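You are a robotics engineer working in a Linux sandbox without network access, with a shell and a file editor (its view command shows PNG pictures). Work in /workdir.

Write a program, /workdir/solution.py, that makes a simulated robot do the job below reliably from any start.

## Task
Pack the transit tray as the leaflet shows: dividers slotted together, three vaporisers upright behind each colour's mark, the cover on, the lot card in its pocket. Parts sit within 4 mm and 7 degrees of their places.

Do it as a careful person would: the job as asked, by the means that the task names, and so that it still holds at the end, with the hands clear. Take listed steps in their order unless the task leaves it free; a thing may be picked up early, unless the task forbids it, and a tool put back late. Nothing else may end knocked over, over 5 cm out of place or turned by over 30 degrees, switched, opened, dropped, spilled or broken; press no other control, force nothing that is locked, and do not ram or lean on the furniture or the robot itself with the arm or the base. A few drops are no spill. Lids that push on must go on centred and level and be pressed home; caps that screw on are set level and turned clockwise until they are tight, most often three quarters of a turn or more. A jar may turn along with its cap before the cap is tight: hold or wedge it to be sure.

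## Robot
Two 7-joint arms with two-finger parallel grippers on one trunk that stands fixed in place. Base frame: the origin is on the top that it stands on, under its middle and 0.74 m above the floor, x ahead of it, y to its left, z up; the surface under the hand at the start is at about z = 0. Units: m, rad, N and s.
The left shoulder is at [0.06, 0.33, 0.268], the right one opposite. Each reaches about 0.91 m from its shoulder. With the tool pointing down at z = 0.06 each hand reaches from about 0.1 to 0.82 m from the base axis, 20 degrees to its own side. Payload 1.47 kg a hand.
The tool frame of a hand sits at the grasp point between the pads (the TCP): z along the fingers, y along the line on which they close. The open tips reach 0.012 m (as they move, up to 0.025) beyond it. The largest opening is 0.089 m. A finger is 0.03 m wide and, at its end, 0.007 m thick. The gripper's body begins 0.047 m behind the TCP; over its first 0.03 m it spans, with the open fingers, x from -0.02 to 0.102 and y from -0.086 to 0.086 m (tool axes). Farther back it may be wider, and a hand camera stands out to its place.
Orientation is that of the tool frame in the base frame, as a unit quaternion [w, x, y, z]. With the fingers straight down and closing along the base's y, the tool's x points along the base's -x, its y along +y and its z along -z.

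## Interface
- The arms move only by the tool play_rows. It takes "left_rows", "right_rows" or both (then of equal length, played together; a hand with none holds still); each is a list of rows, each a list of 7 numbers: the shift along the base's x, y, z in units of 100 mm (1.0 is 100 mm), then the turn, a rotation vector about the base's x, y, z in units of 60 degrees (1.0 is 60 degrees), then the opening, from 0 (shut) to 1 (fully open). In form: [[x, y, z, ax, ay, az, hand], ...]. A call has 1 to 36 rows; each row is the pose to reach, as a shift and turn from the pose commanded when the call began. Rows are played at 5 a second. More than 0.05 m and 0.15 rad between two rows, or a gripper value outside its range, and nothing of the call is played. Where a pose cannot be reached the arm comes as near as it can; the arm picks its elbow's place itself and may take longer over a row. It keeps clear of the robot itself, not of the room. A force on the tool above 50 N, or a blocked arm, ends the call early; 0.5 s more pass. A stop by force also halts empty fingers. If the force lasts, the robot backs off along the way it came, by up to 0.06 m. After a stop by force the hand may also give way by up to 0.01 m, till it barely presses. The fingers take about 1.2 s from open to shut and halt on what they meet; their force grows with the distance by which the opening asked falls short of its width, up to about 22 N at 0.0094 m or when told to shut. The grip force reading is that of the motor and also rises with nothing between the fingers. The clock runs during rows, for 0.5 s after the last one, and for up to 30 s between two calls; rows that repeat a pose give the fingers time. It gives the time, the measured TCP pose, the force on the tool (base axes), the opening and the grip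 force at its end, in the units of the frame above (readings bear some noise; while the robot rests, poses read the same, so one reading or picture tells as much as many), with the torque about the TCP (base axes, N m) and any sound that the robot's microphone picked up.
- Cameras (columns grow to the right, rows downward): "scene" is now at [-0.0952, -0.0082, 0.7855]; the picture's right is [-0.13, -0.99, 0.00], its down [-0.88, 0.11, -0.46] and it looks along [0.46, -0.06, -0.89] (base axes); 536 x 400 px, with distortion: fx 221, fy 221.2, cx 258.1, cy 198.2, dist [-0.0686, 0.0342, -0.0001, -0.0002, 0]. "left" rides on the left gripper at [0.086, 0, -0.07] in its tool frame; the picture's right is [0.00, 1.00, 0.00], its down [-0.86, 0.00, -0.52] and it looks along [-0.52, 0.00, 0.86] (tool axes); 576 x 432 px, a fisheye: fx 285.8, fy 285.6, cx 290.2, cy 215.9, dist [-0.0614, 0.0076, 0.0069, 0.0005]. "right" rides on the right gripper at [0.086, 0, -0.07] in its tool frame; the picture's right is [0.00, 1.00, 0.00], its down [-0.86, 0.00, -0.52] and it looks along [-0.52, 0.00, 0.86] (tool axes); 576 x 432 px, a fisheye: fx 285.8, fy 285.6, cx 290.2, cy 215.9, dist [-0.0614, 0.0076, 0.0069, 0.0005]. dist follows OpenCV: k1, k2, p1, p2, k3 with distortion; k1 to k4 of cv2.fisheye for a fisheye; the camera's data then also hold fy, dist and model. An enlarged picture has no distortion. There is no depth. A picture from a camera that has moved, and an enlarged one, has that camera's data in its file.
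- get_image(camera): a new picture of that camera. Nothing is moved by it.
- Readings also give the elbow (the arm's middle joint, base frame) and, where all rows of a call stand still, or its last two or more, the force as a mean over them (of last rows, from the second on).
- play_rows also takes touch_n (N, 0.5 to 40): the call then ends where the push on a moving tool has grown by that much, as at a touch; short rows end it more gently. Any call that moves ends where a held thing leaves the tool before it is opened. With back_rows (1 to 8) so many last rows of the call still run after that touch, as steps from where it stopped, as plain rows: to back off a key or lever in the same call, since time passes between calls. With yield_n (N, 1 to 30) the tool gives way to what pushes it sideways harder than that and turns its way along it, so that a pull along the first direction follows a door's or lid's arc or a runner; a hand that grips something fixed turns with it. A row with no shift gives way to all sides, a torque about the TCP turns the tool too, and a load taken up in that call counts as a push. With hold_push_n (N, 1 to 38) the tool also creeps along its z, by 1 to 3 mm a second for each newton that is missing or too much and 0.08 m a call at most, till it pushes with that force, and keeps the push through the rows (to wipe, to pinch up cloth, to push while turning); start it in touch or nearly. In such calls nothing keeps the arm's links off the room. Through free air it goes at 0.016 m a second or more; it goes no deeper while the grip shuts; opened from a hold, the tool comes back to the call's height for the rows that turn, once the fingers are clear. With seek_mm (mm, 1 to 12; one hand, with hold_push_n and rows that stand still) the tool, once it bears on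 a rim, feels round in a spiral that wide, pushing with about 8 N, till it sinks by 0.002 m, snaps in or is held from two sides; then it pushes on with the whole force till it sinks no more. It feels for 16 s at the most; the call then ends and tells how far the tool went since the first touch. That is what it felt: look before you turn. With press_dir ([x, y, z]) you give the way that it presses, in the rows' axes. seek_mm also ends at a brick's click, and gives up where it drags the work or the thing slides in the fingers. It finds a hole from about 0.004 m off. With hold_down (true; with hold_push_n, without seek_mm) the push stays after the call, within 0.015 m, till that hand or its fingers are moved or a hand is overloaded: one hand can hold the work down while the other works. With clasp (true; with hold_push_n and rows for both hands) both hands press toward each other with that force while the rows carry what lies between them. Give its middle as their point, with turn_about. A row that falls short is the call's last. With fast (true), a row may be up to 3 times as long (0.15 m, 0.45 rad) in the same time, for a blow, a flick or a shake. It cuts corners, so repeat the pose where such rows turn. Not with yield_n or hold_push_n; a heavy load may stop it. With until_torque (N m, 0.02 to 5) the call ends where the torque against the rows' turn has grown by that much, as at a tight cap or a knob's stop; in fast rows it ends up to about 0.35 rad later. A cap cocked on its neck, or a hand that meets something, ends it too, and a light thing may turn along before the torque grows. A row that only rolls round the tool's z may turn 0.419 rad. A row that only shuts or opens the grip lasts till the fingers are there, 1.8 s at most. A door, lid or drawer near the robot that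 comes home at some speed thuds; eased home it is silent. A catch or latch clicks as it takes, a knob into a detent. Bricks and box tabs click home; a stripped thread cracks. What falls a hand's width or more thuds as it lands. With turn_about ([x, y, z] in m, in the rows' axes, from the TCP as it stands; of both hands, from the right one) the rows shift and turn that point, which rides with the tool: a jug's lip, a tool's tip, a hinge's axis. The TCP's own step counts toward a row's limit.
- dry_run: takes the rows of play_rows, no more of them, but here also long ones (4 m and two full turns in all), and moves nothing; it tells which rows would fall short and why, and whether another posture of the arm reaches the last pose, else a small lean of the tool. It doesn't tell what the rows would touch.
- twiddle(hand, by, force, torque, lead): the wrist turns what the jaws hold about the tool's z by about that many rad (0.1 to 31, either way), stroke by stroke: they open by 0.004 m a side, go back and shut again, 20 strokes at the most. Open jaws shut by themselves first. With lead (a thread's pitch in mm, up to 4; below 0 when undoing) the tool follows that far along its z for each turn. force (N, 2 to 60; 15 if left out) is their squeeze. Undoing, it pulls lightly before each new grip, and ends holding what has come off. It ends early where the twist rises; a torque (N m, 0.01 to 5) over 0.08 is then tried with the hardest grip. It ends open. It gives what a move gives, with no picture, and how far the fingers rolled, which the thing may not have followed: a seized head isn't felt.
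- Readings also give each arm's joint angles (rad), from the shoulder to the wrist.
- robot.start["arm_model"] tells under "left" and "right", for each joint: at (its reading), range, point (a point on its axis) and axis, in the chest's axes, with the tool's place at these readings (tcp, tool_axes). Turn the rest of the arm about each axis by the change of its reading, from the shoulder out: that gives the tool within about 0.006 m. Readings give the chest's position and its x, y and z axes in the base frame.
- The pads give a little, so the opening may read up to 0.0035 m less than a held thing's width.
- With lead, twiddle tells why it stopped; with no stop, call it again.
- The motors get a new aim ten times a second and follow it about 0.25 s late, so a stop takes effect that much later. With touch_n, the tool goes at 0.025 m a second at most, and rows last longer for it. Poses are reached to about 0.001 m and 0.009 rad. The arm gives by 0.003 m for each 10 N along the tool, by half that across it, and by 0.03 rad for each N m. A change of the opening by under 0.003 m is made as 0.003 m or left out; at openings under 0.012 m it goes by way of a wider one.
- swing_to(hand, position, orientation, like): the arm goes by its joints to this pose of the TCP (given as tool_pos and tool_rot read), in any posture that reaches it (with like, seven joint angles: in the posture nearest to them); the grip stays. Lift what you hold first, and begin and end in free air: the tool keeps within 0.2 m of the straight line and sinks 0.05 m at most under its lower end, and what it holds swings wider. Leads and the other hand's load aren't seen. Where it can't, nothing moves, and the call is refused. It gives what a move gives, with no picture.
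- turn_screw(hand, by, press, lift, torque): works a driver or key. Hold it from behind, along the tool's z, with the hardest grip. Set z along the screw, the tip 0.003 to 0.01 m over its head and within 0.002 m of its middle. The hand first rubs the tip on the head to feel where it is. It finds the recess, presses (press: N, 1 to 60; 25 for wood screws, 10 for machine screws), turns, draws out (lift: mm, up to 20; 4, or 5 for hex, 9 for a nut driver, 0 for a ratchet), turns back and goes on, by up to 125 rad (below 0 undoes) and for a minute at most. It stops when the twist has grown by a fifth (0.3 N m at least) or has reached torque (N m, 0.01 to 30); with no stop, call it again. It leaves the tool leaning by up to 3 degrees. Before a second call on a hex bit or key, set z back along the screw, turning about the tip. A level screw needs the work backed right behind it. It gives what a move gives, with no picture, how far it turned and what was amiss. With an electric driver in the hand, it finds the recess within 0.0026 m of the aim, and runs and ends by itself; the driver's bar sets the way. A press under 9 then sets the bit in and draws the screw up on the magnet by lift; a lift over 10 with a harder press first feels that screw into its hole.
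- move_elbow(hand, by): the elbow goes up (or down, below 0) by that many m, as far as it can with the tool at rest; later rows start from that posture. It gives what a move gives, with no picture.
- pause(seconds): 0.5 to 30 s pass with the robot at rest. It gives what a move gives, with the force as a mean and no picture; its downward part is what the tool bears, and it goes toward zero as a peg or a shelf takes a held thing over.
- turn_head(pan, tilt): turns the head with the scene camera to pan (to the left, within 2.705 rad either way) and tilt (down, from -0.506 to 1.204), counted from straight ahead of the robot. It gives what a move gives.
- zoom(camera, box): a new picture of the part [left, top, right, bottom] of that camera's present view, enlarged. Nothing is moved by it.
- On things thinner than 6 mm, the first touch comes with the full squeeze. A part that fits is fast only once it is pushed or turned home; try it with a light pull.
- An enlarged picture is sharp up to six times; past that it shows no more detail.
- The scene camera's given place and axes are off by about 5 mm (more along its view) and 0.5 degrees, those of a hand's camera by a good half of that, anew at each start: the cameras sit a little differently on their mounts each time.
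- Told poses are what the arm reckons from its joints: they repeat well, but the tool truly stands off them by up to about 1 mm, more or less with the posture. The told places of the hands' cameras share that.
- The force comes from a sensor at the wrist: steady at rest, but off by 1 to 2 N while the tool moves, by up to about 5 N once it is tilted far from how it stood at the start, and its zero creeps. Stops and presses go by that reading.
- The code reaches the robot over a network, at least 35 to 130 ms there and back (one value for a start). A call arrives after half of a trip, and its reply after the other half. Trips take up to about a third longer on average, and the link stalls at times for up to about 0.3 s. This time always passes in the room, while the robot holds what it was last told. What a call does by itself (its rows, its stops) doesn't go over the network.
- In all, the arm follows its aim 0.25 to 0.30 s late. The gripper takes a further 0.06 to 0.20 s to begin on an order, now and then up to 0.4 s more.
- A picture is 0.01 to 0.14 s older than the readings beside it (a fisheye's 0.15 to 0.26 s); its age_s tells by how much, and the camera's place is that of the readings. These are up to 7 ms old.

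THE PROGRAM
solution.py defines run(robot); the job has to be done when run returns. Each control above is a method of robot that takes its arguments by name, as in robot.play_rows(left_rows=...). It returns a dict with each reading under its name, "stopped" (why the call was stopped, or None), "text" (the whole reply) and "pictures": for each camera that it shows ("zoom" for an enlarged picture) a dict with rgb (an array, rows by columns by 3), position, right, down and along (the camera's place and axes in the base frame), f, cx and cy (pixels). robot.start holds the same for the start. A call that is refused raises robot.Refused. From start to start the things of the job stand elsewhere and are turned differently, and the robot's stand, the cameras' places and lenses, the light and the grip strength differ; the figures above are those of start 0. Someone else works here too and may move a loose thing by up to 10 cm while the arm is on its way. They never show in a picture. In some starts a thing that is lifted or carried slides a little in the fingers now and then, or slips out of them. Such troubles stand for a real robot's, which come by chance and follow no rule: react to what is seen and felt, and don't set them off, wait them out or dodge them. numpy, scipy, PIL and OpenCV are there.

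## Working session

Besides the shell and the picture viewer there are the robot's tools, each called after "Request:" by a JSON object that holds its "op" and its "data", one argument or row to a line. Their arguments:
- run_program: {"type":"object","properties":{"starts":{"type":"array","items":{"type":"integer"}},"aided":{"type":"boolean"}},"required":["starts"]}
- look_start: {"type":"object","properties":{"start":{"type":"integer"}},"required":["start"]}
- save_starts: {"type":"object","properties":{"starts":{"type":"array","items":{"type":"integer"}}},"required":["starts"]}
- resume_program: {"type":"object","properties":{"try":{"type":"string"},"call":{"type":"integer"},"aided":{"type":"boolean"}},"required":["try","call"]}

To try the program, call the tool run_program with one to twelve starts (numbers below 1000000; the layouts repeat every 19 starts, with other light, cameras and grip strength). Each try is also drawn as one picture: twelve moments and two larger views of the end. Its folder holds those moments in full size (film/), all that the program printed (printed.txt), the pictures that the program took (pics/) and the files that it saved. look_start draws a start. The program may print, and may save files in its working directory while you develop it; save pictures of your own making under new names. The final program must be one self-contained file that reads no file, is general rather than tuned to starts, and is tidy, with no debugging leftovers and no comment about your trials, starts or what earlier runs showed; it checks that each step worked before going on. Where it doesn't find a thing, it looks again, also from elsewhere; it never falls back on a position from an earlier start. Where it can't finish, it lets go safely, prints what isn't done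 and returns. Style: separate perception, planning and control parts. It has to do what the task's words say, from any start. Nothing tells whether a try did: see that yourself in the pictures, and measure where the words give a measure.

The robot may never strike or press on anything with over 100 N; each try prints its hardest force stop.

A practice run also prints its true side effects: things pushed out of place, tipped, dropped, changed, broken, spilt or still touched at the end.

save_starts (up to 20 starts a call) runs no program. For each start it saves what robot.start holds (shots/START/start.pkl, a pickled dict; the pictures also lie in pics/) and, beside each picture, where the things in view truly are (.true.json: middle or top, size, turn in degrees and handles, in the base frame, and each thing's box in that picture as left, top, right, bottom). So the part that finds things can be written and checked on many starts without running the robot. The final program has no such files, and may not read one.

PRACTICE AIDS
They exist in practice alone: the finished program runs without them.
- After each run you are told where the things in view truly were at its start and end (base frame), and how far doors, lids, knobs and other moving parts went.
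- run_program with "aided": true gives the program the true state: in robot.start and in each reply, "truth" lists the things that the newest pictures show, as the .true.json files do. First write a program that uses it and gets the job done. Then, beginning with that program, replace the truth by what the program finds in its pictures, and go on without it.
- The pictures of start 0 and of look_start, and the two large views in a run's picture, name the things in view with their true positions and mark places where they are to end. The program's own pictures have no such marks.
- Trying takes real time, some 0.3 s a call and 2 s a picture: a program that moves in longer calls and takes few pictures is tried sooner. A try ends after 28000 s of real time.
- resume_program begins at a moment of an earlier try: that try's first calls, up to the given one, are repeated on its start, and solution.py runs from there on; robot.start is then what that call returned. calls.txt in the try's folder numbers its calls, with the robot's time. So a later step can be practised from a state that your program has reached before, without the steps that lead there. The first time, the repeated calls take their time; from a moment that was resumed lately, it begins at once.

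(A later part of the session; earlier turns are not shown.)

```bash
cd /workdir && cat src/c_see.py
```

```text
# =============================================================================
# Perception: pictures
# =============================================================================

FAR = 5000.0


class Lens:
    """The projection of a picture: a fisheye, or a pinhole for enlarged ones."""

    def __init__(self, picture):
        self.size = np.array(picture["rgb"].shape[1::-1])
        self.focal = np.array([picture["f"], picture.get("fy", picture["f"])])
        self.centre = np.array([picture["cx"], picture["cy"]])
        self.bend = picture["dist"] if picture.get("model") == "fisheye" else None

    def radius(self, angle):
        return angle * np.polyval([*self.bend[::-1], 1.0], angle * angle)

    def project(self, points):
        """The pixels of points given in the camera's frame."""
        if self.bend is None:
            scale = 1.0 / np.maximum(points[..., 2], 1e-3)
        else:
            off_axis = np.maximum(np.hypot(points[..., 0], points[..., 1]), 1e-9)
            scale = self.radius(np.minimum(np.arctan2(off_axis, points[..., 2]), 1.4)) / off_axis
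        return self.centre + self.focal * points[..., :2] * scale[..., None]

    def rays(self, pixels):
        plane = (pixels - self.centre) / self.focal
        if self.bend is None:
            return np.c_[plane, np.ones(len(plane))]
        radius = np.maximum(np.linalg.norm(plane, axis=1), 1e-9)
        angles = np.linspace(0.0, 1.4, 200)
        angle = np.interp(radius, self.radius(angles), angles)
        return np.c_[plane * (np.sin(angle) / radius)[:, None], np.cos(angle)]

    def covers(self, pixels, margin):
        inside = ((pixels > margin) & (pixels < self.size - 1 - margin)).all(-1)
        if self.bend is not None:
            inside &= np.linalg.norm(pixels - self.centre, axis=-1) < self.size[0] / 2 - 6 - margin
        return inside


def sample(image, pixels):
    """An image's values at an array of pixels with two leading axes."""
    return cv2.remap(image, pixels.astype(np.float32), None, cv2.INTER_LINEAR,
                     borderMode=cv2.BORDER_REPLICATE)


def bench_colour(rgb):
    """The colour of the green bench top in a wide picture, as a white reference."""
    pixels = rgb[:280:3, 60:-60:3].reshape(-1, 3).astype(float) + 1
    red, green, blue = np.log(pixels).T
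    bench = (abs(green - red - 0.42) < 0.24) & (abs(green - blue - 0.11) < 0.13) & (pixels[:, 1] > 45)
    return np.median(pixels[bench], axis=0) if bench.sum() > 500 else np.array([85.0, 125.0, 112.0])


class View:
    """A picture of a hand camera, with the pose of the tool that carries it."""

    def __init__(self, picture, tool, opening, mount, bench):
        self.rgb, self.lens = picture["rgb"], Lens(picture)
        self.tool, self.camera = tool, tool @ mount
        self.eye = self.camera[:3, 3]
        self.hand = [b.at(tool) for b in hand_blocks(opening)]
        self.bench = bench
        self.smooth = cv2.GaussianBlur(16 * np.sqrt(self.rgb.astype(np.float32)), (0, 0), 0.8)
        self.colours, self.edges = {}, {}

    def project(self, points):
        return self.lens.project(moved(inverse(self.camera), points))

    def colour(self, name):
        """For each pixel, how well it matches a named colour (0 to 1)."""
        if not self.colours:
            soft = cv2.GaussianBlur(self.rgb.astype(np.float32), (0, 0), 0.7)
            self.colours = {key: np.uint8(255 * share) for key, share in colour_classes(soft, self.bench).items()}
        return self.colours[name] / np.float32(255)

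    def shows(self, point):
        point = np.reshape(point, (1, 3))
        return self.lens.covers(self.project(point), 12)[0] and not hidden(point, self.eye, self.hand)[0]

    def depth(self, boxes):
        """For each pixel, the distance to the first of some blocks or FAR; 0 outside the lens."""
        width, height = self.lens.size
        pixels = np.stack(np.meshgrid(np.arange(1.5, width, 4), np.arange(1.5, height, 4)), -1)
        rays = self.lens.rays(pixels.reshape(-1, 2))
        ahead = moved(self.camera, rays / np.linalg.norm(rays, axis=1, keepdims=True))
        depth = np.where(self.lens.covers(pixels.reshape(-1, 2), 1), FAR, 0.0)
        for box in boxes:
            depth = np.minimum(depth, box.entry(self.eye, ahead))
        return cv2.resize(np.float32(depth.reshape(pixels.shape[:2])), (width, height),
                          interpolation=cv2.INTER_NEAREST)

    def clear(self):
        """For each pixel, 1 where it shows the room and 0 where it shows the hand."""
        return cv2.erode(np.float32(self.depth(self.hand) == FAR), np.ones((9, 9)))


def colour_classes(rgb, bench):
    tone = np.log((rgb + 8) / (bench + 8)).astype(np.float32)
    light, red, blue = tone[..., 1], tone[..., 0] - tone[..., 1], tone[..., 2] - tone[..., 1]
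    grey = ramp(np.hypot(red - 0.34, blue - 0.12), 0.24, 0.12)
    return {"pink": ramp(red, 0.48, 0.7) * ramp(blue, 0.14, 0.27),
            "orange": ramp(red, 0.62, 0.8) * ramp(blue, -0.15, -0.35),
            "teal": ramp(red, -0.15, -0.45) * ramp(blue, 0.45, 0.3) * ramp(blue, -0.15, -0.02),
            "white": grey * ramp(light, -0.35, -0.02),
            "dark": grey * ramp(light, -0.35, -0.6),
            "blue": ramp(blue, 0.33, 0.52) * ramp(red, 0.4, 0.25),
            "misty": ramp(np.hypot(red - 0.17, blue - 0.16), 0.15, 0.08),
            "brown": ramp(abs(red - 0.57), 0.3, 0.18) * ramp(blue, 0.05, -0.06),
            "yellow": ramp(abs(red - 0.38), 0.3, 0.18) * ramp(blue, -0.15, -0.35)}


# =============================================================================
# Perception: finding things roughly, by colour
# =============================================================================

CELL = 2.5
NEARBY = 560.0      # how far from the tray its parts are sought


class Plan:
    """Maps from above of where several views agree on a colour at a height."""

    def __init__(self, views, centre=(320.0, -50.0), reach=(330.0, 680.0)):
        self.views = [(view, view.clear()) for view in views]
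        self.x, self.y = (np.arange(c - r, c + r, CELL) for c, r in zip(centre, reach))
        self.lookups = {}

    def grid(self, z):
        return np.stack(np.meshgrid(self.x, self.y, [z], indexing="ij"), -1)[:, :, 0]

    def lookup(self, z):
        if z not in self.lookups:
            self.lookups = dict(list(self.lookups.items())[-3:])
            grid = self.grid(z)
            self.lookups[z] = []
            for view, clear in self.views:
                pixels = view.project(grid).astype(np.float32)
                steep = (view.eye[2] - z) / np.linalg.norm(view.eye - grid, axis=-1)
                weight = (sample(clear, pixels) * steep ** 6).astype(np.float32)
                self.lookups[z].append((view, pixels, weight))
        return self.lookups[z]

    def layer(self, colour, heights):
        total = 0.0
        for z in heights:
            looks = self.lookup(z)
            seen = sum(sample(view.colour(colour), pixels) * weight for view, pixels, weight in looks)
            total = total + seen / (sum(weight for _, _, weight in looks) + 0.01)
        return total / len(heights)

    def match(self, stencils, yaws, count=1, apart=30.0):
        """The best places for stencils, as (score, pose).

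        Each stencil is a layer, a weight and a test that tells which points of
        the thing's own frame it covers; the last item is its reach.
        """
        best = np.full((len(self.x), len(self.y)), -9.0, np.float32)
        best_yaw = np.zeros_like(best)
        for yaw in yaws:
            score = 0.0
            for layer, weight, covers, reach in stencils:
                steps = np.arange(-int(reach / CELL), int(reach / CELL) + 1) * CELL
                dx, dy = np.meshgrid(steps, steps, indexing="ij")
                kernel = covers(dx * np.cos(yaw) + dy * np.sin(yaw),
                                dy * np.cos(yaw) - dx * np.sin(yaw)).astype(np.float32)
                score = score + cv2.filter2D(layer, -1, kernel * (weight / kernel.sum()),
                                             borderType=cv2.BORDER_CONSTANT)
            best_yaw[score > best] = yaw
            best = np.maximum(best, score)
        found = []
        for _ in range(count):
            i, j = np.unravel_index(best.argmax(), best.shape)
            found.append((float(best[i, j]), on_table(self.x[i], self.y[j], best_yaw[i, j])))
            best[np.hypot(*np.meshgrid(self.x - self.x[i], self.y - self.y[j], indexing="ij")) < apart] = -9
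        return found


def slab(a, b, x0=0.0, y0=0.0):
    """A stencil's test for a rectangle with half sides a and b."""
    return lambda x, y: ramp(abs(x - x0), a + 1.5, a - 1.5) * ramp(abs(y - y0), b + 1.5, b - 1.5)


def border(a, b, width):
    """A stencil's test for a strip round such a rectangle."""
    return lambda x, y: slab(a + width, b + width)(x, y) - slab(a, b)(x, y)


def spot_tray(plan):
    dark = plan.layer("dark", (8.0, 20.0))
    outline = lambda x, y: border(83, 41, 12)(x, y) + slab(6, 35, 103)(x, y)
    around = lambda x, y: border(100, 58, 10)(x, y) * (1 - slab(10, 40, 105)(x, y))
    return plan.match([(dark, 1.0, outline, 120), (dark, -0.8, around, 132)],
                      np.radians(np.arange(0, 360, 4)))[0]


def spot_racks(plan, first, tray):
    """Likely poses of the rack, in the frame of its first slot, when it holds the parts from first on."""
    slots = list(enumerate(RACK_ORDER))[first:]
    middle = RACK_PITCH * (first + 5) / 2
    spots = plan.grid(30.0).reshape(-1, 3)
    outside = (TRAY_BLOCK.at(tray).gap(spots) > 8) & (np.linalg.norm(spots - tray[:3, 3], axis=1) < NEARBY)
    outside = outside.reshape(len(plan.x), -1).astype(np.float32)
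    brown = plan.layer("brown", (36.0, 46.0)) * outside
    yellow = plan.layer("yellow", (36.0, 46.0, 54.0)) * outside
    card = slab(30, 2.5, 0, 5 * RACK_PITCH - middle)
    stencils = [(yellow, 0.4 if first < 5 else 1.0, card, 75)]
    if first < 5:
        strips = [slab(kind.half[0], 2.5, 0, k * RACK_PITCH - middle) for k, kind in slots[:-1]]
        ends = [slab(6, 4, side * (kind.half[0] + 10), k * RACK_PITCH - middle)
                for k, kind in slots[:-1] for side in (-1, 1)]
        stencils += [(brown, 1.0, lambda x, y: sum(s(x, y) for s in strips), 110),
                     (brown, -0.6, lambda x, y: sum(s(x, y) for s in ends), 125)]
    else:
        stencils += [(yellow, -1.0, border(33, 8, 8), 48),
                     (plan.layer("dark", (8.0,)), 0.3, slab(22, 55, 0, -62), 122)]
    return [pose @ shift(y=-middle) for _, pose in plan.match(stencils, np.radians(np.arange(0, 360, 4)), 3)]


def spot_cover(plan, z=0.0):
    blue, misty = plan.layer("blue", (z + 100.0, z + 116.0)), plan.layer("misty", (z + 95.0,))
    return plan.match([(blue, 1.0, slab(27, 7), 32), (blue, -1.0, border(33, 13, 10), 50),
                       (misty, 0.3, border(80, 38, 12), 108), (misty, -0.2, border(100, 58, 10), 132)],
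                      np.radians(np.arange(0, 180, 4)))[0]


def spot_vaporisers(plan, colour, count):
    body = plan.layer(colour, (62.0, 84.0, 93.0))
    top = plan.layer(colour, (104.0,))
    return plan.match([(body, 0.7, slab(17, 10), 24), (top, 0.3, slab(11, 5), 16),
                       (body, -0.7, border(22, 15, 7), 40)],
                      np.radians(np.arange(0, 180, 10)), count)


# =============================================================================
# Perception: placing things exactly, by their edges
# =============================================================================

Fit = namedtuple("Fit", "pose quality")


def edge_maps(view, blur):
    """How clearly each pixel lies on an edge, for eight directions of its normal."""
    blur = round(max(blur, 0.6), 1)
    if blur not in view.edges:
        dx, dy = (cv2.Sobel(view.smooth, -1, *order, scale=0.25) for order in ((1, 0), (0, 1)))
        xx, xy, yy = (dx * dx).sum(2), (dx * dy).sum(2), (dy * dy).sum(2)
        maps = []
        for angle in np.arange(8) * np.pi / 8:
            c, s = np.cos(angle), np.sin(angle)
            across = c * c * xx + 2 * c * s * xy + s * s * yy
            strength = np.sqrt(np.maximum(across - 2 * (xx + yy - across), 0))
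            maps.append(np.uint8(255 * cv2.GaussianBlur(np.tanh(strength / 14), (0, 0), blur)))
        view.edges = {blur: np.array(maps)}
    return view.edges[blur]


def visible_edges(view, shape, to_camera, clutter):
    """A shape's edge points that a view shows, with their pixels, normals and scale."""
    points, tangents = shape.seen_from(inverse(to_camera)[:3, 3])
    seen = moved(to_camera, points)
    pixels = view.lens.project(seen)
    keep = view.lens.covers(pixels, 4) & (seen[:, 2] > 20)
    keep &= ~hidden(moved(view.camera, seen), view.eye, clutter)
    points, tangents, pixels, seen = points[keep], tangents[keep], pixels[keep], seen[keep]
    along = view.lens.project(moved(to_camera, points + 0.1 * tangents)) - pixels
    along /= np.linalg.norm(along, axis=1, keepdims=True) + 1e-12
    scale = view.lens.focal[0] / np.linalg.norm(seen, axis=1)
    return points, pixels, np.c_[-along[:, 1], along[:, 0]], scale


def edge_scores(view, shape, poses, offsets, clutter, step):
    """How well a shape's edges match a view for each pose and each offset (base axes)."""
    back = inverse(view.camera)
    scores, maps = np.zeros((len(poses), len(offsets))), None
    for k, pose in enumerate(poses):
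        points, _, normals, scale = visible_edges(view, shape, back @ pose, view.hand + clutter)
        if len(points) < 10:
            continue
        if maps is None:
            maps = edge_maps(view, 0.45 * step * np.median(scale))
        some = slice(None, None, 1 + len(points) // 260)
        bins = np.rint(np.arctan2(normals[some, 1], normals[some, 0]) * 8 / np.pi).astype(int) % 8
        pixels = view.lens.project(moved(back @ pose, points[some]) + (offsets @ back[:3, :3].T)[:, None])
        u, v = np.moveaxis(np.rint(np.clip(pixels, 0, view.lens.size - 1)).astype(int), -1, 0)
        scores[k] = (maps[bins, v, u] * view.lens.covers(pixels, 1)).mean(1) / 255
    return scores


def scan(view, shape, poses, offsets, clutter, step):
    """The best of some poses, each tried at all offsets."""
    scores = edge_scores(view, shape, poses, np.array(offsets, float), clutter, step)
    best, offset = np.unravel_index(scores.argmax(), scores.shape)
    return shift(*offsets[offset]) @ poses[best]


def vouch(views, kind, poses):
    """The best of some rough poses of a part, and how well the three nearest views bear it out."""
    middle = moved(poses[0], (0, 0, 0.9 * kind.height))
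    near = sorted((view for view in views if view.shows(middle)),
                  key=lambda view: np.linalg.norm(view.eye - middle))[:3]
    if len(near) < 2:
        return Fit(poses[0], 0.0)
    offsets = np.array(list(itertools.product(around(8.8, 1.25), around(8.8, 1.25), [0.0])))
    scores = np.array([edge_scores(view, kind.shape, poses, offsets, [], 0.0) for view in near])
    best = scores.max(2).sum(0).argmax()
    return Fit(shift(*offsets[scores[:, best].argmax(1)].mean(0)) @ poses[best], scores[:, best].max(1).mean())


def nearest_edges(view, pixels, normals, reach):
    """Each pixel's offset along its normal to the clearest edge within reach, or NaN."""
    steps = np.arange(-np.ceil(reach) - 1, np.ceil(reach) + 1.1, 0.5)
    line = pixels[:, None] + steps[None, :, None] * normals[:, None]
    along = np.c_[-normals[:, 1], normals[:, 0]][:, None]
    profile = sum(sample(view.smooth, line + k * along) for k in (-2, -1, 0, 1, 2)) / 5
    slope, steps = np.linalg.norm(profile[:, 3:] - profile[:, :-3], axis=2), steps[1:-2] + 0.25
    inner = slope[:, 1:-1]
    peak = (inner >= slope[:, :-2]) & (inner > slope[:, 2:]) & (inner > 1.6)
    merit = peak * np.sqrt(inner) * np.exp(-(steps[1:-1] / reach) ** 2)
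    rows, at = np.arange(len(pixels)), merit.argmax(1) + 1
    before, top, after = (slope[rows, at + k] for k in (-1, 0, 1))
    offset = steps[at] + 0.25 * (before - after) / np.minimum(before - 2 * top + after, -1e-6)
    return np.where(merit.max(1) > 0, offset, np.nan), top


def settle(views, shape, to_camera, spread, clutter, start=0.0, first=()):
    """Adjusts parameters till a shape's edges lie on those of the pictures.

    to_camera(parameters, view) is the shape's pose in a view's camera frame
    and spread the size that each parameter is expected to have; first lists
    wider reaches to begin with. Returns the parameters and, for each view,
    the share of edge points that agree.
    """
    spread = np.array(spread, float)
    values = start / spread
    for reach in (*first, 2.0, 1.4, 1.0, 0.7, 0.6):
        matches = []
        for view in views:
            points, pixels, normals, scale = visible_edges(
                view, shape, to_camera(values * spread, view), view.hand + clutter)
            if len(points) < 10:
                return values * spread, [0.0] * len(views)
            offset, slope = nearest_edges(view, pixels, normals, max(1.8, reach * np.median(scale)))
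            hit = np.isfinite(offset)
            matches.append((view, points[hit], (pixels + offset[:, None] * normals)[hit], normals[hit],
                            scale[hit], np.tanh(slope[hit] / 8), len(points)))

        def misses(trial):
            return [((view.lens.project(moved(to_camera(trial * spread, view), points)) - target)
                     * normals).sum(1) / scale for view, points, target, normals, scale, _, _ in matches]

        miss = np.concatenate(misses(values))
        slopes = np.column_stack([(np.concatenate(misses(values + 0.01 * unit)) - miss) / 0.01
                                  for unit in np.eye(len(values))])
        clarity = np.concatenate([match[5] for match in matches])
        change = np.zeros(len(values))
        for _ in range(6):
            weight = clarity / (1 + ((miss + slopes @ change) / (0.35 * reach)) ** 2) / 0.8 ** 2
            change = -np.linalg.solve(slopes.T * weight @ slopes + np.eye(len(values)),
                                      slopes.T * weight @ miss + values)
        values += change
    return values * spread, [((abs(miss) < np.maximum(0.35, 0.7 / match[4])) * match[5]).sum() / match[6]
                             for miss, match in zip(misses(values), matches)]


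def fit_standing(view, shape, guess, clutter=(), reach=10.0, swing=0.1, swing_step=0.025, lift=0.0):
    """The pose of a thing that stands level, within reach, swing and lift of a guess."""
    clutter, step = list(clutter), max(1.0, reach / 14)
    scanned = scan(view, shape, [guess @ turn(z=yaw) for yaw in around(swing, swing_step)],
                   list(itertools.product(around(reach, step), around(reach, step), around(lift, 3.0))),
                   clutter, step)

    def refine(start):
        values, (quality,) = settle([view], shape, lambda p, v: inverse(v.camera) @ start @ on_table(*p),
                                    (5.0, 5.0, 0.1, lift + 1e-3), clutter)
        return Fit(start @ on_table(*values), quality)

    as_guessed, elsewhere = refine(guess), refine(scanned)
    return elsewhere if elsewhere.quality > as_guessed.quality + 0.02 else as_guessed


def fit_mount(views, poses, shape, clutter, known=None):
    """A camera's mount and the pose of a thing on the bench, from views at several turns of the hand.

    poses tells where the thing seems to stand in each view by itself, and
    known where the other camera has found it.
    """
    doubt = (9.0, 9.0, 0.1) if known is None else (1.0, 1.0, 0.005)
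    spread = np.array([*doubt, 3, 3, 6, 0.005, 0.005, 0.005])
    points = shape.points[::20]
    first = shift(z=-poses[0][2, 3]) @ poses[0] if known is None else known

    def to_camera(p, view):
        return inverse(view.tool @ CAMERA_MOUNT @ nudge(p[3:])) @ first @ on_table(*p[:3])

    def misses(p):
        return np.concatenate([p / spread] + [
            (view.lens.project(moved(to_camera(p, view), points)) - view.project(moved(pose, points))).ravel() / 6
            for view, pose in zip(views, poses)])

    start = least_squares(misses, np.zeros(9), x_scale=spread).x
    values, quality = settle(views, shape, to_camera, spread, clutter, start)
    return CAMERA_MOUNT @ nudge(values[3:]), Fit(first @ on_table(*values[:3]), min(quality))


def fit_held(view, kind, hold):
    """The pose, in the tool frame, of a part between the fingers.

    A slide along the fingers shows on a vaporiser, but not on a plate seen edge on.
    """
    pads, fits = shift(z=FINGERTIP - 6.0), []
    for slide in (0.0, 3.0, 6.0) if kind is VAPORISER else (0.0,):
        def pose(p):
            return pads @ shift(z=slide) @ nudge(p) @ inverse(pads) @ hold

        values, (quality,) = settle([view], kind.shape, lambda p, v: inverse(v.camera) @ v.tool @ pose(p),
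                                    (0.7, 1.0, 1.0 if slide else 0.2, 0.003, 0.002, 0.006), [])
        fits.append(Fit(pose(values), quality - 0.09 * bool(slide)))
    return max(fits, key=lambda fit: fit.quality)


def find_vaporisers(views, plan, colour, tray, count):
    """Up to so many upright vaporisers of a colour that stand outside the tray, the surest first."""
    fits = []
    for rank, (score, pose) in enumerate(spot_vaporisers(plan, colour, 90)):
        if score < 0.05 or (rank >= 8 and sum(fit.quality > 0.66 for fit in fits) >= count):
            break
        if distance(pose, tray) < NEARBY and TRAY_BLOCK.at(tray).gap(pose[None, :3, 3])[0] > 5:
            fits.append(vouch(views, VAPORISER, [on_table(*pose[:2, 3], yaw) for yaw in around(1.5, 0.21)]))
    return sorted((fit for fit in fits if fit.quality > 0.6), key=lambda fit: -fit.quality)[:count]


def find_plates(views, plan, first, tray, known):
    """The rack's pose, and which of its slots from first on hold their part."""
    def qualities(rack):
        return np.array([vouch(views, kind, [slot(rack, k) @ turn(z=yaw) for yaw in (0.0, -0.04, 0.04)]).quality
                         for k, kind in list(enumerate(RACK_ORDER))[first:]])

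    choices = [(rack, qualities(rack), 0.0) for rack in spot_racks(plan, first, tray)]
    if known is not None:
        choices = [choice for choice in choices if choice[1].mean() > 0.55] + [(known, qualities(known), 0.08)]
    rack, quality, _ = max(choices, key=lambda choice: choice[1].mean() + choice[2])
    return rack, first + np.flatnonzero(quality > 0.42)


def colour_shares(view, points):
    """How much of each vaporiser colour a view shows at some points."""
    pixels = view.project(points)[None]
    return np.array([sample(view.colour(name), pixels).mean() for name in COLOURS])


def read_marks(view, tray):
    """The colours of the four marks from -x to +x, and the clearness of the worst."""
    shares = [colour_shares(view, block((x - 11, x + 11), (-54.3, -54.3), (8.5, 15.5)).at(tray).lattice(5))
              for x in PITCH_X * (np.arange(4) - 1.5)]
    order = max(itertools.permutations(range(4)),
                key=lambda order: sum(shares[k][c] for k, c in enumerate(order)))
    return [COLOURS[c] for c in order], sorted(shares[k][c] for k, c in enumerate(order))[1]
```

```bash
cd /workdir && cat src/d_plan.py src/d_rescue.py
```

```text
# =============================================================================
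# Planning: what is where, and what is to go where
# =============================================================================

CARD_LEAN = np.radians(14.0)    # keeps the hand off the cover while the card goes in


@dataclass(eq=False)
class Part:
    """A part that still stands outside the tray."""
    kind: Kind
    pose: np.ndarray
    colour: str = ""
    slot: int = None            # in the rack
    stray: bool = False         # it has fallen, or stands anyhow

    def blocks(self, margin=0.0):
        return [b.at(self.pose) for b in bulk(self.kind, margin)]


@dataclass(eq=False)
class Place:
    """A part's place in the frame of the tray.

    The part is let go at the pose release. On its way there it meets a guide
    at each of the heights above that pose that guides lists.
    """
    kind: Kind
    seat: np.ndarray
    release: np.ndarray
    guides: tuple
    colour: str = ""
    filled: bool = False

    def __str__(self):
        return f"{self.colour} {self.kind.name}".strip()

    def takes(self, part):
        return part.kind is self.kind and part.colour == self.colour


def packing_list(marks):
    """All places, in the order of the leaflet."""
    crest = FLOOR + LONG.height
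    places = []
    for side in (1, -1):
        seat = shift(0, side * PITCH_Y / 2, FLOOR)
        places.append(Place(LONG, seat, seat, (RIM - FLOOR,)))
    for k in (0, -1, 1):
        seat = on_table(k * PITCH_X, 0, np.pi / 2, FLOOR)
        short_by = SHORT.height - SHORT.grip_z + 2.0    # the fingers don't fit between the long ones
        places.append(Place(SHORT, seat, seat @ shift(z=short_by),
                            (crest - FLOOR - short_by, RIM - FLOOR - short_by, 23.0 - short_by)))
    for k, colour in enumerate(marks):
        for row in (0, 1, -1):
            seat = shift((k - 1.5) * PITCH_X, row * PITCH_Y, FLOOR)
            places.append(Place(VAPORISER, seat, seat, (crest - FLOOR, RIM - FLOOR), colour))
    seat = shift(z=LEDGE)
    places.append(Place(COVER, seat, seat, (RIM - LEDGE,)))
    upright = turn(z=np.pi / 2)
    places.append(Place(CARD, shift(POCKET_X, 0, FLOOR) @ upright,
                        shift(POCKET_X - 0.7, 0, 16.0) @ turn(y=CARD_LEAN) @ upright, (POCKET_TOP - 16.0,)))
    return places


class Scene:
    """The tray, its places and the parts that are still outside it."""

    def __init__(self):
        self.tray = self.rack = None
        self.places = []
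        self.loose = []
        self.doubted = []       # poses at which a closer look did not bear a part out
        self.fumbled = []       # poses of the tool at which a grasp went wrong

    def candidates(self, place):
        """The standing parts that may go to a place next; the rack is emptied from its front."""
        parts = [part for part in self.loose if place.takes(part) and not part.stray]
        return parts if place.kind is VAPORISER else parts[:1]

    def unfilled(self):
        return [place for place in self.places if not place.filled]

    def due(self):
        """The next place of each colour in the present step of the leaflet."""
        step = [place for place in self.unfilled() if place.kind is self.unfilled()[0].kind]
        return [place for k, place in enumerate(step) if not any(map(place.takes, step[:k]))]

    def lacking(self):
        """The open places for which no part is known."""
        places = self.unfilled()
        return [place for k, place in enumerate(places)
                if sum(map(place.takes, places[k:])) > sum(map(place.takes, self.loose))]

    def packed(self, *kinds):
        return [place for place in self.places if place.filled and (place.kind in kinds or not kinds)]

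    def outline(self):
        return tray_shape([(place.kind, place.seat) for place in self.packed(LONG, SHORT)])

    def parts(self, but=None):
        """All parts but one, whether loose or packed; the card's pocket is left to the tray."""
        packed = [Part(place.kind, self.tray @ place.seat, place.colour)
                  for place in self.packed(LONG, SHORT, VAPORISER) if place is not but]
        return [part for part in self.loose if part is not but] + packed

    def blocks(self, but=None, margin=0.0):
        return [b for part in self.parts(but) for b in part.blocks(margin)]

    def fixtures(self):
        """Blocks for the tray, the cover on it, the rack and the leaflet."""
        cover = [b.at(place.seat) for place in self.packed(COVER) for b in bulk(COVER)]
        return [b.at(self.tray) for b in TRAY.solids + cover] + [b.at(self.rack) for b in RACK_BLOCKS + [LEAFLET]]

    def setting(self, kind, colour):
        """What is known to stand round a part that is sought."""
        pillars = [block((x - r, x + r), (y - r, y + r), (0, 250)) for x, y, r in PILLARS]
        alike = [part for part in self.parts() if paint(part.kind, part.colour) == paint(kind, colour)]
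        return Setting(self.blocks(margin=1.5) + self.fixtures() + pillars,
                       [b for part in alike for b in part.blocks(3.0)])


# =============================================================================
# Planning: the arms' reach, grasps and paths
# =============================================================================

CARRY_Z = 135.0         # of a carried part's underside
CLEAR_Z = 140.0 + FINGERTIP     # of the TCP when the fingers pass over everything
TRAVEL_Z = 300.0        # of the TCP when the arm swings
PILLARS = ((60.0, 330.0, 50.0), (60.0, -330.0, 50.0), (0.0, 0.0, 45.0))     # x, y, radius

Grasp = namedtuple("Grasp", "cost width pose")      # the tool's pose in the part's frame
Route = namedtuple("Route", "cost model part grasp release")    # released in the tray's frame


class ArmModel:
    """The kinematics of one arm with its forearm at a given roll.

    Rolled over, the wrist stands beyond the hand, which spares the elbow close to the arm's base.
    """

    def __init__(self, start, side, forearm=0.0):
        model = start["arm_model"][side]
        chest = shift(*1000 * np.array(start["chest position"]))
        chest[:3, :3] = np.transpose(start["chest axes"])
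        tool = shift(*1000 * np.array(model["tcp"]))
        tool[:3, :3] = Rotation.from_matrix(np.transpose(model["tool_axes"])).as_matrix()
        self.side, self.forearm, self.tool = side, forearm, chest @ tool
        self.rest, self.limits = np.array(model["at"]), np.array(model["range"])
        self.points = moved(chest, 1000 * np.array(model["point"]))
        self.axes = np.array(model["axis"]) @ chest[:3, :3].T
        self.base = self.points[0, :2]

    def forward(self, angles):
        """The tool's pose and the Jacobian."""
        chain, axes, points = np.eye(4), [], []
        for axis, point, angle in zip(self.axes, self.points, angles - self.rest):
            axes.append(chain[:3, :3] @ axis)
            points.append(moved(chain, point))
            chain = chain @ shift(*point) @ turn(*axis * angle) @ shift(*-point)
        pose = chain @ self.tool
        return pose, np.vstack([np.cross(axes, pose[:3, 3] - points).T, np.transpose(axes)])

    def polar(self, pose):
        """The distance and the bearing of a pose from the arm's base."""
        x, y = pose[:2, 3] - self.base
        return np.hypot(x, y), np.arctan2(y, x)

    def roll(self, pose):
        """The hand's heading against the outward direction; the wrist ends near half a turn."""
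        return wrap(heading(pose) - self.polar(pose)[1] + self.forearm * self.axes[0, 2])

    def posture(self, pose):
        """Joint angles for a pose, or None."""
        weights = np.array([1, 1, 1, 300, 300, 300]) / 1000
        angles = np.array([0.8, -0.5, -0.6, 2.4, self.forearm, -1.1, 0.0] if self.forearm else
                          [0.0, -0.3, 0.0, 2.2, 0.0, 1.3, 0.0])
        angles[0] += self.polar(pose)[1] * self.axes[0, 2]
        free = [0, 1, 2, 3, 5, 6] if self.forearm else [0, 1, 3, 4, 5, 6]
        angles[6] = rotation_between(self.forward(angles)[0], pose)[2] * self.forward(angles)[1][5, 6]
        for _ in range(40):
            reached, jacobian = self.forward(angles)
            error = weights * np.r_[pose[:3, 3] - reached[:3, 3], rotation_between(reached, pose)]
            if np.linalg.norm(error) < 1e-4:
                angles[6] = wrap(angles[6])
                return angles
            slopes = weights[:, None] * jacobian[:, free]
            change = slopes.T @ np.linalg.solve(slopes @ slopes.T + 1e-4 * np.eye(6), error)
            angles[free] += change * min(1.0, 0.4 / abs(change).max())
        return None

    def strain(self, pose):
        """A cost that grows as a pose nears the ends of the arm's reach."""
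        angles = self.posture(pose)
        if angles is None:
            return np.inf
        room = np.minimum(angles - self.limits[:, 0], self.limits[:, 1] - angles)
        folded = self.limits[3, 1] - angles[3]
        if min(room[[1, 4, 5, 6]]) < 0.06 or folded < -0.03:
            return np.inf
        span = pose[:2, 3] - self.base
        post = np.linalg.norm(self.base + span * np.clip(-self.base @ span / (span @ span), 0, 1))
        other_arm = np.linalg.norm(moved(pose, [(0, 0, 0), (60, 0, -70)])[:, :2] - self.base * (1, -1), axis=1)
        return (4 * ramp(post, 140.0, 95.0) + 6 * ramp(other_arm.min(), 235.0, 195.0)
                + 3 * ramp(abs(angles[5]), 0.4, 0.1)
                + 2 * ramp(room[5], 0.3, 0.06) + 3 * ramp(folded, 0.2, -0.03) + 3 * ramp(angles[3], 1.3, 0.6)
                + ramp(room[6], 0.7, 0.0) * (1 + 3 * ramp(folded, 0.15, -0.1) + 4 * bool(self.forearm)))

    def overhead(self, pose, z):
        """A pose that the arm can take at a height over another, or as nearly over it as it can."""
        beyond = max(0.0, 1.0 - 380.0 / self.polar(pose)[0]) * bool(self.forearm)
        return shift(*beyond * (self.base - pose[:2, 3]), max(0.0, z - pose[2, 3])) @ pose

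    def path(self, start, end, direct=False):
        """Poses from one to another that keep off the arm's base and, unless direct, the wrist's end stop."""
        (near, first), (far, last) = self.polar(start), self.polar(end)
        rolled = self.roll(end) - self.roll(start)
        if abs(wrap(heading(end) - heading(start))) < 0.3 and distance(start, end) < 60:
            rolled = wrap(rolled)
        yaw = 0.0 if direct else last - first + rolled
        lean = rotation_between(turn(z=yaw) @ start, end)
        count = int(max(distance(start, end) / 27, (abs(yaw) + np.linalg.norm(lean)) / 0.09)) + 2
        poses = []
        for t in (1 - np.cos(np.pi * np.arange(1, count + 1) / count)) / 2:
            pose = turn(*lean * t) @ turn(z=yaw * t) @ start
            pose[:3, 3] = (1 - t) * start[:3, 3] + t * end[:3, 3]
            outward = pose[:2, 3] - self.base
            pose[:2, 3] = self.base + outward * max(1.0, min(near, far, 260.0) / np.linalg.norm(outward))
            poses.append(pose)
        return poses


def hand_at(pose, opening):
    return [b.at(pose) for b in hand_blocks(opening) + WRIST_BLOCKS]


def clearance(pose, opening, obstacles):
    """The least distance of the hand at a pose from some blocks and from the robot's pillars."""
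    hand = hand_at(pose, opening)
    points = np.vstack([b.lattice(3) for b in hand])
    gaps = [(np.hypot(points[:, 0] - x, points[:, 1] - y) - radius).min() for x, y, radius in PILLARS]
    return min(gaps + [separation(hand, [b for b in obstacles if b.gap(pose[None, :3, 3])[0] < 240])])


def grasps(kind):
    """The ways to hold a part by its top."""
    ways = [(0.0, kind.width, 0.0, 0.0)]
    if kind is VAPORISER:
        ways += [(2.5, 22.6, np.pi / 2, 0.0)]
        ways += [(cost + 4 * abs(pitch), width, yaw, pitch) for cost, width, yaw, _ in ways
                 for pitch in (-0.45, -0.25, 0.25, 0.45)]
    return [Grasp(cost, width, shift(z=kind.grip_z + 9 * abs(pitch)) @ turn(z=yaw + side) @ turn(y=pitch)
                  @ shift(z=FINGERTIP) @ POINT_DOWN)
            for cost, width, yaw, pitch in ways for side in (0.0, np.pi)]


def approach_opening(width):
    return width + (24.0 if width > 6 else 9.0)


def lookout(part, grasp):
    """The pose above a grasp from which the hand camera examines a part."""
    tool = part.pose @ grasp.pose
    if part.kind is VAPORISER:
        return shift(z=60.0) @ tool
    if part.kind is COVER:
        return shift(z=100.0) @ tool
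    return shift(*-30.0 * part.pose[:3, 1]) @ shift(z=140.0 - part.kind.grip_z) @ tool


def lifted(part_pose, grasp):
    """The tool's pose when a part has been raised along its own axis to the carrying height."""
    return part_pose @ shift(z=CARRY_Z - part_pose[2, 3]) @ grasp.pose


def endings(fees, scene, part, place, grasp):
    """The ways to put in a part that is held so; fees tells what using each arm's model costs.

    All parts but the card fit either way round.
    """
    for (model, fee), yaw in itertools.product(fees.items(), (0.0,) if place.kind is CARD else (0.0, np.pi)):
        release = place.release @ turn(z=yaw)
        tool = scene.tray @ release @ grasp.pose
        cost = fee + grasp.cost + 3 * ramp(clearance(tool, grasp.width, []), 15.0, -5.0)
        cost += max(model.strain(tool), model.strain(lifted(scene.tray @ release, grasp)))
        if np.isfinite(cost):
            yield Route(cost, model, part, grasp, release)


def near_leaflets(tool):
    """A cost that grows as the hand's camera nears the boards at the back of the bench."""
    return ramp(moved(tool, CAMERA_MOUNT[:3, 3])[0], 480.0, 620.0)


def routes(fees, scene, part, place):
    """The ways to take a standing part to its place."""
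    obstacles = scene.blocks(but=part)
    found = []
    for grasp in grasps(part.kind):
        if found and grasp.cost > min(route.cost for route in found) + 3.0:
            continue
        tool = part.pose @ grasp.pose
        gap = clearance(tool, approach_opening(grasp.width), obstacles)
        if gap < 0.5:
            continue
        for route in endings(fees, scene, part, place, grasp):
            model = route.model
            cost = route.cost + near_leaflets(tool) + 2 * ramp(gap, 12.0, 0.0) * (part.kind is VAPORISER)
            cost += 0.1 * abs(model.roll(scene.tray @ route.release @ grasp.pose) - model.roll(tool))
            cost += max(model.strain(tool), model.strain(lifted(part.pose, grasp)))
            if np.isfinite(cost):
                found.append(route._replace(cost=cost))
    return found


def slanted(kind, level, slide, tilt, depth):
    """A divider's pose against its place, when it is tilted about a level of its leading end."""
    return shift(slide + kind.half[0], 0, level) @ turn(y=tilt) @ shift(-kind.half[0], 0, -depth)


def descent(start, end, care):
    """Heights from start down to end, closely spaced round those where a touch is likely."""
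    heights, z = [], start
    while z > end + 1e-6:
        slow = any(-3.0 < z - level <= 3.5 + 1e-6 for level in care)
        ahead = [level + 3.5 for level in care if level + 3.5 < z - 1e-6]
        z = max(end, z - 1.2) if slow else max([end, z - 30.0] + ahead)
        heights += [z] * (2 if not slow and z in ahead else 1)
    return heights


def viewpoints(model, centre, obstacles):
    """Poses from which a hand camera looks at a spot: some choices for each quarter turn round it."""
    quarters = []
    for quarter in range(4):
        choices = []
        for swing, out in itertools.product((0.0, -0.5, 0.5), (35.0, 0.0, -35.0)):
            yaw = (quarter - 1) * np.pi / 2 + swing
            pose = centre @ turn(z=yaw) @ shift(out, 0, (200.0, 250.0)[quarter % 2]) @ POINT_DOWN
            cost = model.strain(pose) + 5 * ramp(clearance(pose, FULL_OPENING, obstacles), 25.0, 0.0)
            if cost < 5:
                choices.append((cost + abs(swing) + abs(out - 35) / 70, pose))
        quarters.append([pose for _, pose in sorted(choices, key=lambda choice: choice[0])[:3]])
    return [choices for choices in quarters if choices]


# =============================================================================
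# Planning: taking up a fallen part and passing it from hand to hand
# =============================================================================

PASS_Z = 330.0          # of the TCP when a part is passed on
PASS_COST = 2.0
SLACK = 10.0            # by which the fingers stand open round such a part

Lift = namedtuple("Lift", "cost model grasp")
Exchange = namedtuple("Exchange", "cost pose grasp")


def axes(x, z):
    """The turn whose z axis lies along z and whose x axis lies as near to x as it can."""
    z = z / np.linalg.norm(z)
    y = np.cross(z, x) / np.linalg.norm(np.cross(z, x))
    return turn(*Rotation.from_matrix(np.c_[np.cross(y, z), y, z]).as_rotvec())


def other_grasps(kind):
    """All ways to hold a part across one of its sizes; the fingers come square on to the edges of a plate."""
    half = np.array([*kind.half, 45.0 if kind is VAPORISER else kind.height / 2])
    for across in np.flatnonzero(half < 31.0) if kind is not COVER else ():
        side, u, v = np.roll(np.eye(3), -across, axis=0)
        by_edges = kind is not VAPORISER and across != 1
        depths = ((0.5, half[1] + 5.0), (1.0, half[1] - 0.3)) if by_edges else ((0.3, 7.0), (0.8, 2.0))
        room = np.maximum(half - (7.0 if by_edges else 14.0), 0.0)
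        spots = [np.linspace(-r, r, 1 + int(np.ceil(r / 9.0))) for r in (room @ u, room @ v)]
        for angle, a, b, (cost, depth) in itertools.product(np.arange(16) * np.pi / 8, *spots, depths):
            ahead, width = np.cos(angle) * u + np.sin(angle) * v, 2 * half[across]
            if by_edges and abs(ahead[1]) < 0.99:
                continue
            tips = shift(*a * u + b * v + depth * ahead) @ shift(z=half[2])
            pose = tips @ axes(np.cross(side, ahead), ahead) @ shift(z=-fingertip(width))
            if separation([box.at(pose) for box in hand_blocks(width + 1.0)], bulk(kind)) > 0:
                yield from (Grasp(cost, width, pose @ turn(z=roll)) for roll in (0.0, np.pi))


def side_by_side(one, other):
    """Whether two hands can hold a part at once, and each draw back from it."""
    def hand(grasp, back):
        return hand_at(grasp.pose @ shift(z=-back), grasp.width + SLACK)

    return one.pose[:3, 2] @ other.pose[:3, 2] < 0.4 and all(
        separation(hand(one, first), hand(other, second)) > 3.0 for first, second in ((0, 0), (35, 0), (0, 35)))


def ready(side, grasp, ends):
    """Those of some ways to put a part in that are open to a hand that holds it so."""
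    return [end for end in ends if end.model.side == side and np.allclose(end.grasp.pose, grasp.pose)]


def onward(side, grasp, ends):
    """What it costs to get a part from a grasp to its place; ends is sorted by cost."""
    costs = [end.cost for end in ready(side, grasp, ends)] + [ends[0].cost + 3 * PASS_COST]
    passed = (end.cost + PASS_COST for end in ends if end.model.side != side and side_by_side(grasp, end.grasp))
    return min(costs + [next(passed, np.inf)])


def way_in(tool):
    """The poses through which the hand comes down and then along its fingers to a grasp."""
    poised = tool @ shift(z=-45.0)
    return [shift(z=max(20.0, 220.0 - poised[2, 3])) @ poised, poised, tool]


def lifts(fees, scene, part, ends):
    """The ways to take up a fallen part, the cheapest first."""
    obstacles, clear, found = scene.blocks(but=part) + scene.fixtures(), [], []
    for grasp in grasps(part.kind)[:2] + list(other_grasps(part.kind)):
        tool, opening = part.pose @ grasp.pose, grasp.width + SLACK
        tilt = np.arccos(np.clip(-tool[2, 2], -1, 1))
        if tilt > 1.1 or separation(hand_at(tool, opening), [BENCH]) < -0.5:
            continue
        poses = [tool @ shift(z=-back) for back in (0.0, 20.0, 45.0)] + [shift(z=45.0) @ way_in(tool)[1]]
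        gap = min(clearance(pose, opening, obstacles) for pose in poses)
        tried = sum(distance(tool, other) < 25 and np.linalg.norm(rotation_between(tool, other)) < 0.3
                    for other in scene.fumbled)
        if gap > -2.0:
            clear.append((2 * tilt + 2 * ramp(gap, 10.0, 0.0) + 4 * ramp(gap, 0.5, -2.0) + 3 * tried
                          + near_leaflets(tool) + grasp.cost, grasp))
    for (price, grasp), (model, fee) in itertools.product(sorted(clear, key=lambda c: c[0])[:60], fees.items()):
        cost = price + fee + max(model.strain(pose) for pose in way_in(part.pose @ grasp.pose)[::2])
        if np.isfinite(cost):
            found.append(Lift(cost + onward(model.side, grasp, ends) - ends[0].cost, model, grasp))
    return sorted(found, key=lambda lift: lift.cost)


def presentations(giver, held, wanted):
    """Poses of a part in front of the robot at which both hands lean in on it from their own sides."""
    first, second = held.pose[:3, 2], wanted.pose[:3, 2]
    across = axes(first + second + 0.1 * held.pose[:3, 0], first - second)
    between = shift(*(held.pose[:3, 3] + wanted.pose[:3, 3]) / 2) @ across
    level = axes(np.array([0, 0, -1.0]), np.array([0, -giver.base[1], 0]))
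    for x, yaw, pitch in itertools.product((310.0, 390.0), (0.0, -0.5, 0.5), (0.0, -0.5, 0.5)):
        yield 0.5 * (abs(yaw) + abs(pitch)), on_table(x, 0, yaw, PASS_Z) @ turn(y=pitch) @ level @ inverse(between)


def exchanges(giver, taker, kind, held, ends):
    """The ways to pass a held part to the other hand, the cheapest first."""
    def priced(some):
        return [(grasp.cost + onward(taker.side, grasp, ends), grasp) for grasp in some if side_by_side(held, grasp)]

    wanted, found = priced(grasps(kind)[:2]), []
    if not any(cost < ends[0].cost + PASS_COST + 1.0 for cost, _ in wanted):
        wanted += [(cost + 2 * ramp(held.pose[:3, 2] @ grasp.pose[:3, 2], 0.0, -1.0), grasp)
                   for cost, grasp in priced(other_grasps(kind))]
    for price, grasp in sorted(wanted, key=lambda choice: choice[0])[:8]:
        for fee, pose in presentations(giver, held, grasp):
            cost = price + fee + giver.strain(pose @ held.pose)
            cost += max(taker.strain(pose @ grasp.pose @ shift(z=-back)) for back in (0.0, 150.0))
            if np.isfinite(cost):
                found.append(Exchange(cost, pose, grasp))
    return sorted(found, key=lambda exchange: exchange.cost)


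def sidelong(tool):
    """Poses behind a grasp from which the hand camera sees both sides of a part, and its edge."""
    return [tool @ shift(z=40.0) @ turn(x=angle) @ shift(z=-130.0) for angle in (-0.45, 0.45, 0.0)]


def set_down(model, part, grasp):
    """The pose in which a part that is held so stands on the bench where it lay, the hand straight above it."""
    tools = [on_table(*middle_of(part.kind, part.pose)[:2], heading(part.pose) + yaw) @ POINT_DOWN
             for yaw in (0.0, np.pi)]
    pose = min(tools, key=lambda tool: abs(model.roll(tool))) @ inverse(grasp.pose)
    return shift(z=-min(b.at(pose).lattice()[:, 2].min() for b in bulk(part.kind))) @ pose
```

```bash
cd /workdir && cat src/e_arm.py
```

```text
# =============================================================================
# Control: one arm
# =============================================================================

class Setback(Exception):
    """A step did not work out as planned."""


class Arm:
    """Moves one arm by absolute poses and takes pictures with its camera."""

    def __init__(self, robot, side):
        self.robot, self.side = robot, side
        self.plain, self.rolled_over = ArmModel(robot.start, side), ArmModel(robot.start, side, 2.8)
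        self.model = self.plain
        self.reply = robot.start
        self.aim, self.opening = self.pose, min(self.width, FULL_OPENING)
        self.mount, self.calibrated = CAMERA_MOUNT, False
        self.lens = Lens(robot.start["pictures"][side])
        self.bench = bench_colour(robot.start["pictures"][side]["rgb"])

    def reading(self, name):
        return np.array(self.reply[f"{self.side}_{name}"], float)

    @property
    def pose(self):
        pose = shift(*1000 * self.reading("tool_pos"))
        pose[:3, :3] = Rotation.from_quat(np.roll(self.reading("tool_rot"), -1)).as_matrix()
        return pose

    @property
    def width(self):
        return 1000 * float(self.reading("grip_width"))

    def rows(self, poses):
        """Rows for some poses, counted from the pose that is commanded now."""
        rows, before = [], np.zeros(3)
        for pose in poses:
            spin = rotation_between(self.aim, pose)
            other_way = spin * (1 - 2 * np.pi / max(np.linalg.norm(spin), 1e-9))
            before = min(spin, other_way, key=lambda s: np.linalg.norm(s - before))
            rows.append([*(pose[:3, 3] - self.aim[:3, 3]) / 100, *before / np.radians(60),
                         self.opening / FULL_OPENING])
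        return {f"{self.side}_rows": np.array(rows).tolist()}

    def follow(self, poses, touch=None):
        """Plays a path; returns why it was stopped, or None."""
        options = {"touch_n": touch} if touch else {}
        for first in range(0, len(poses), 36):
            stretch = poses[first:first + 36]
            self.reply = self.robot.play_rows(**self.rows(stretch), **options)
            if self.reply["stopped"]:
                self.aim = self.pose
                return self.reply["stopped"]
            self.aim = stretch[-1]
            if not touch and distance(self.aim, self.pose) > 1.3:
                self.aim = self.pose
        return None

    def move(self, pose, direct=False):
        """Goes to a pose through free air."""
        stopped = self.follow(self.model.path(self.aim, pose, direct))
        if stopped or distance(self.pose, pose) > 8.0:
            raise Setback(f"the {self.side} arm was held up: {stopped}")

    def lower(self, line, start, end, care, touch):
        """Feels its way down through the poses line(height); returns the height that it reaches."""
        stopped = self.follow([line(z) for z in descent(start, end, care)], touch)
        height = (self.pose[:3, 3] - line(0.0)[:3, 3]) @ (line(1.0)[:3, 3] - line(0.0)[:3, 3])
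        if stopped:
            self.aim = line(height)
        return height

    def rise(self, z):
        if self.aim[2, 3] < z - 1.0:
            self.move(shift(z=z - self.aim[2, 3]) @ self.aim)

    def retreat(self, z):
        """Lifts the hand clear of the things and then on to a height, as far as the arm allows."""
        self.rise(CLEAR_Z)
        if self.aim[2, 3] < z - 1.0:
            self.follow(self.model.path(self.aim, self.model.overhead(self.aim, z)))

    def swing(self, pose, model):
        """Goes to a pose high over the things, by the joints or else along a path."""
        like = model.posture(pose)
        if like is None:
            return False
        try:
            self.reply = self.robot.swing_to(
                hand=self.side, position=(pose[:3, 3] / 1000).tolist(),
                orientation=np.roll(Rotation.from_matrix(pose[:3, :3]).as_quat(), 1).tolist(),
                like=np.clip(like, *model.limits.T).tolist())
            self.aim = pose
        except self.robot.Refused:
            if self.reaches([pose]):
                self.follow(self.model.path(self.aim, pose))
        self.model = self.rolled_over if self.reading("joint angles")[4] > 1.8 else self.plain
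        arrived = not self.reply["stopped"] and distance(pose, self.pose) < 3.0
        if not arrived:
            self.aim = self.pose
        return arrived

    def travel(self, pose, model=None):
        """Brings the hand to a pose over the things; False if it is out of reach."""
        model = model or self.plain
        turned = abs(model.roll(pose) - model.roll(self.aim))
        if distance(self.aim, pose) > 70.0 or turned > 0.5 or model is not self.model:
            self.retreat(TRAVEL_Z)
            if not self.swing(model.overhead(pose, TRAVEL_Z), model):
                return False
        if distance(self.aim, pose) < 0.5 and np.linalg.norm(rotation_between(self.aim, pose)) < 0.005:
            return True
        if not self.reaches([pose]):
            return False
        self.move(pose)
        return True

    def reaches(self, poses, direct=False):
        """Whether the arm, from its present posture, can go through some poses in turn."""
        rows = []
        for start, end in zip([self.aim] + poses, poses):
            rows += self.model.path(start, end, direct)[::-1][::5][::-1]
        return "every row is in reach" in self.robot.dry_run(**self.rows(rows[:36]))["text"]

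    def grip(self, opening):
        self.opening = opening
        self.reply = self.robot.play_rows(**self.rows([self.aim] * 2))

    def close_on(self, width):
        """Shuts the fingers on something of a known width, or opens them again."""
        opening = self.opening
        self.grip(0.0)
        if not -1.0 < self.width - width < 2.0:
            self.grip(opening)
            raise Setback("the fingers missed it")

    def take(self, pose, width):
        """Feels its way along the fingers to a pose and grips there; backs off if that fails."""
        start = self.aim
        try:
            short = self.lower(lambda z: pose @ shift(z=-z), distance(start, pose), -0.5, (8.0, 2.0), 2.5)
            if short > 3.5:
                raise Setback("the fingers met something before it")
            if self.reply["stopped"]:       # the tips come forward as they shut
                self.move(self.aim @ shift(z=fingertip(self.opening) - fingertip(width) - 0.1), True)
            self.close_on(width)
        except Setback:
            self.move(start, True)
            raise

    def look(self, points=None, lowest=400):
        """A wide view, or one that is enlarged on those of some points above a pixel row."""
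        self.reply = self.robot.pause(seconds=0.5)
        if points is None:
            picture = self.robot.get_image(camera=self.side)["pictures"][self.side]
            self.bench = bench_colour(picture["rgb"])
        else:
            pixels = self.lens.project(moved(inverse(self.pose @ self.mount), points))
            pixels[:, 1] = np.minimum(pixels[:, 1], lowest)
            low, high = pixels.min(0) - 5, pixels.max(0) + 5
            half = np.clip((high - low).max() / 2, 48, self.lens.size[1] / 2)
            middle = np.clip((low + high) / 2, half, self.lens.size - half)
            box = np.rint([*middle - half, *middle + half]).astype(int).tolist()
            picture = self.robot.zoom(camera=self.side, box=box)["pictures"]["zoom"]
        axes = Rotation.from_matrix(np.transpose([picture[k] for k in ("right", "down", "along")]))
        tool = self.pose
        tool[:3, :3] = axes.as_matrix() @ CAMERA_MOUNT[:3, :3].T
        return View(picture, tool, self.width, self.mount, self.bench)
```

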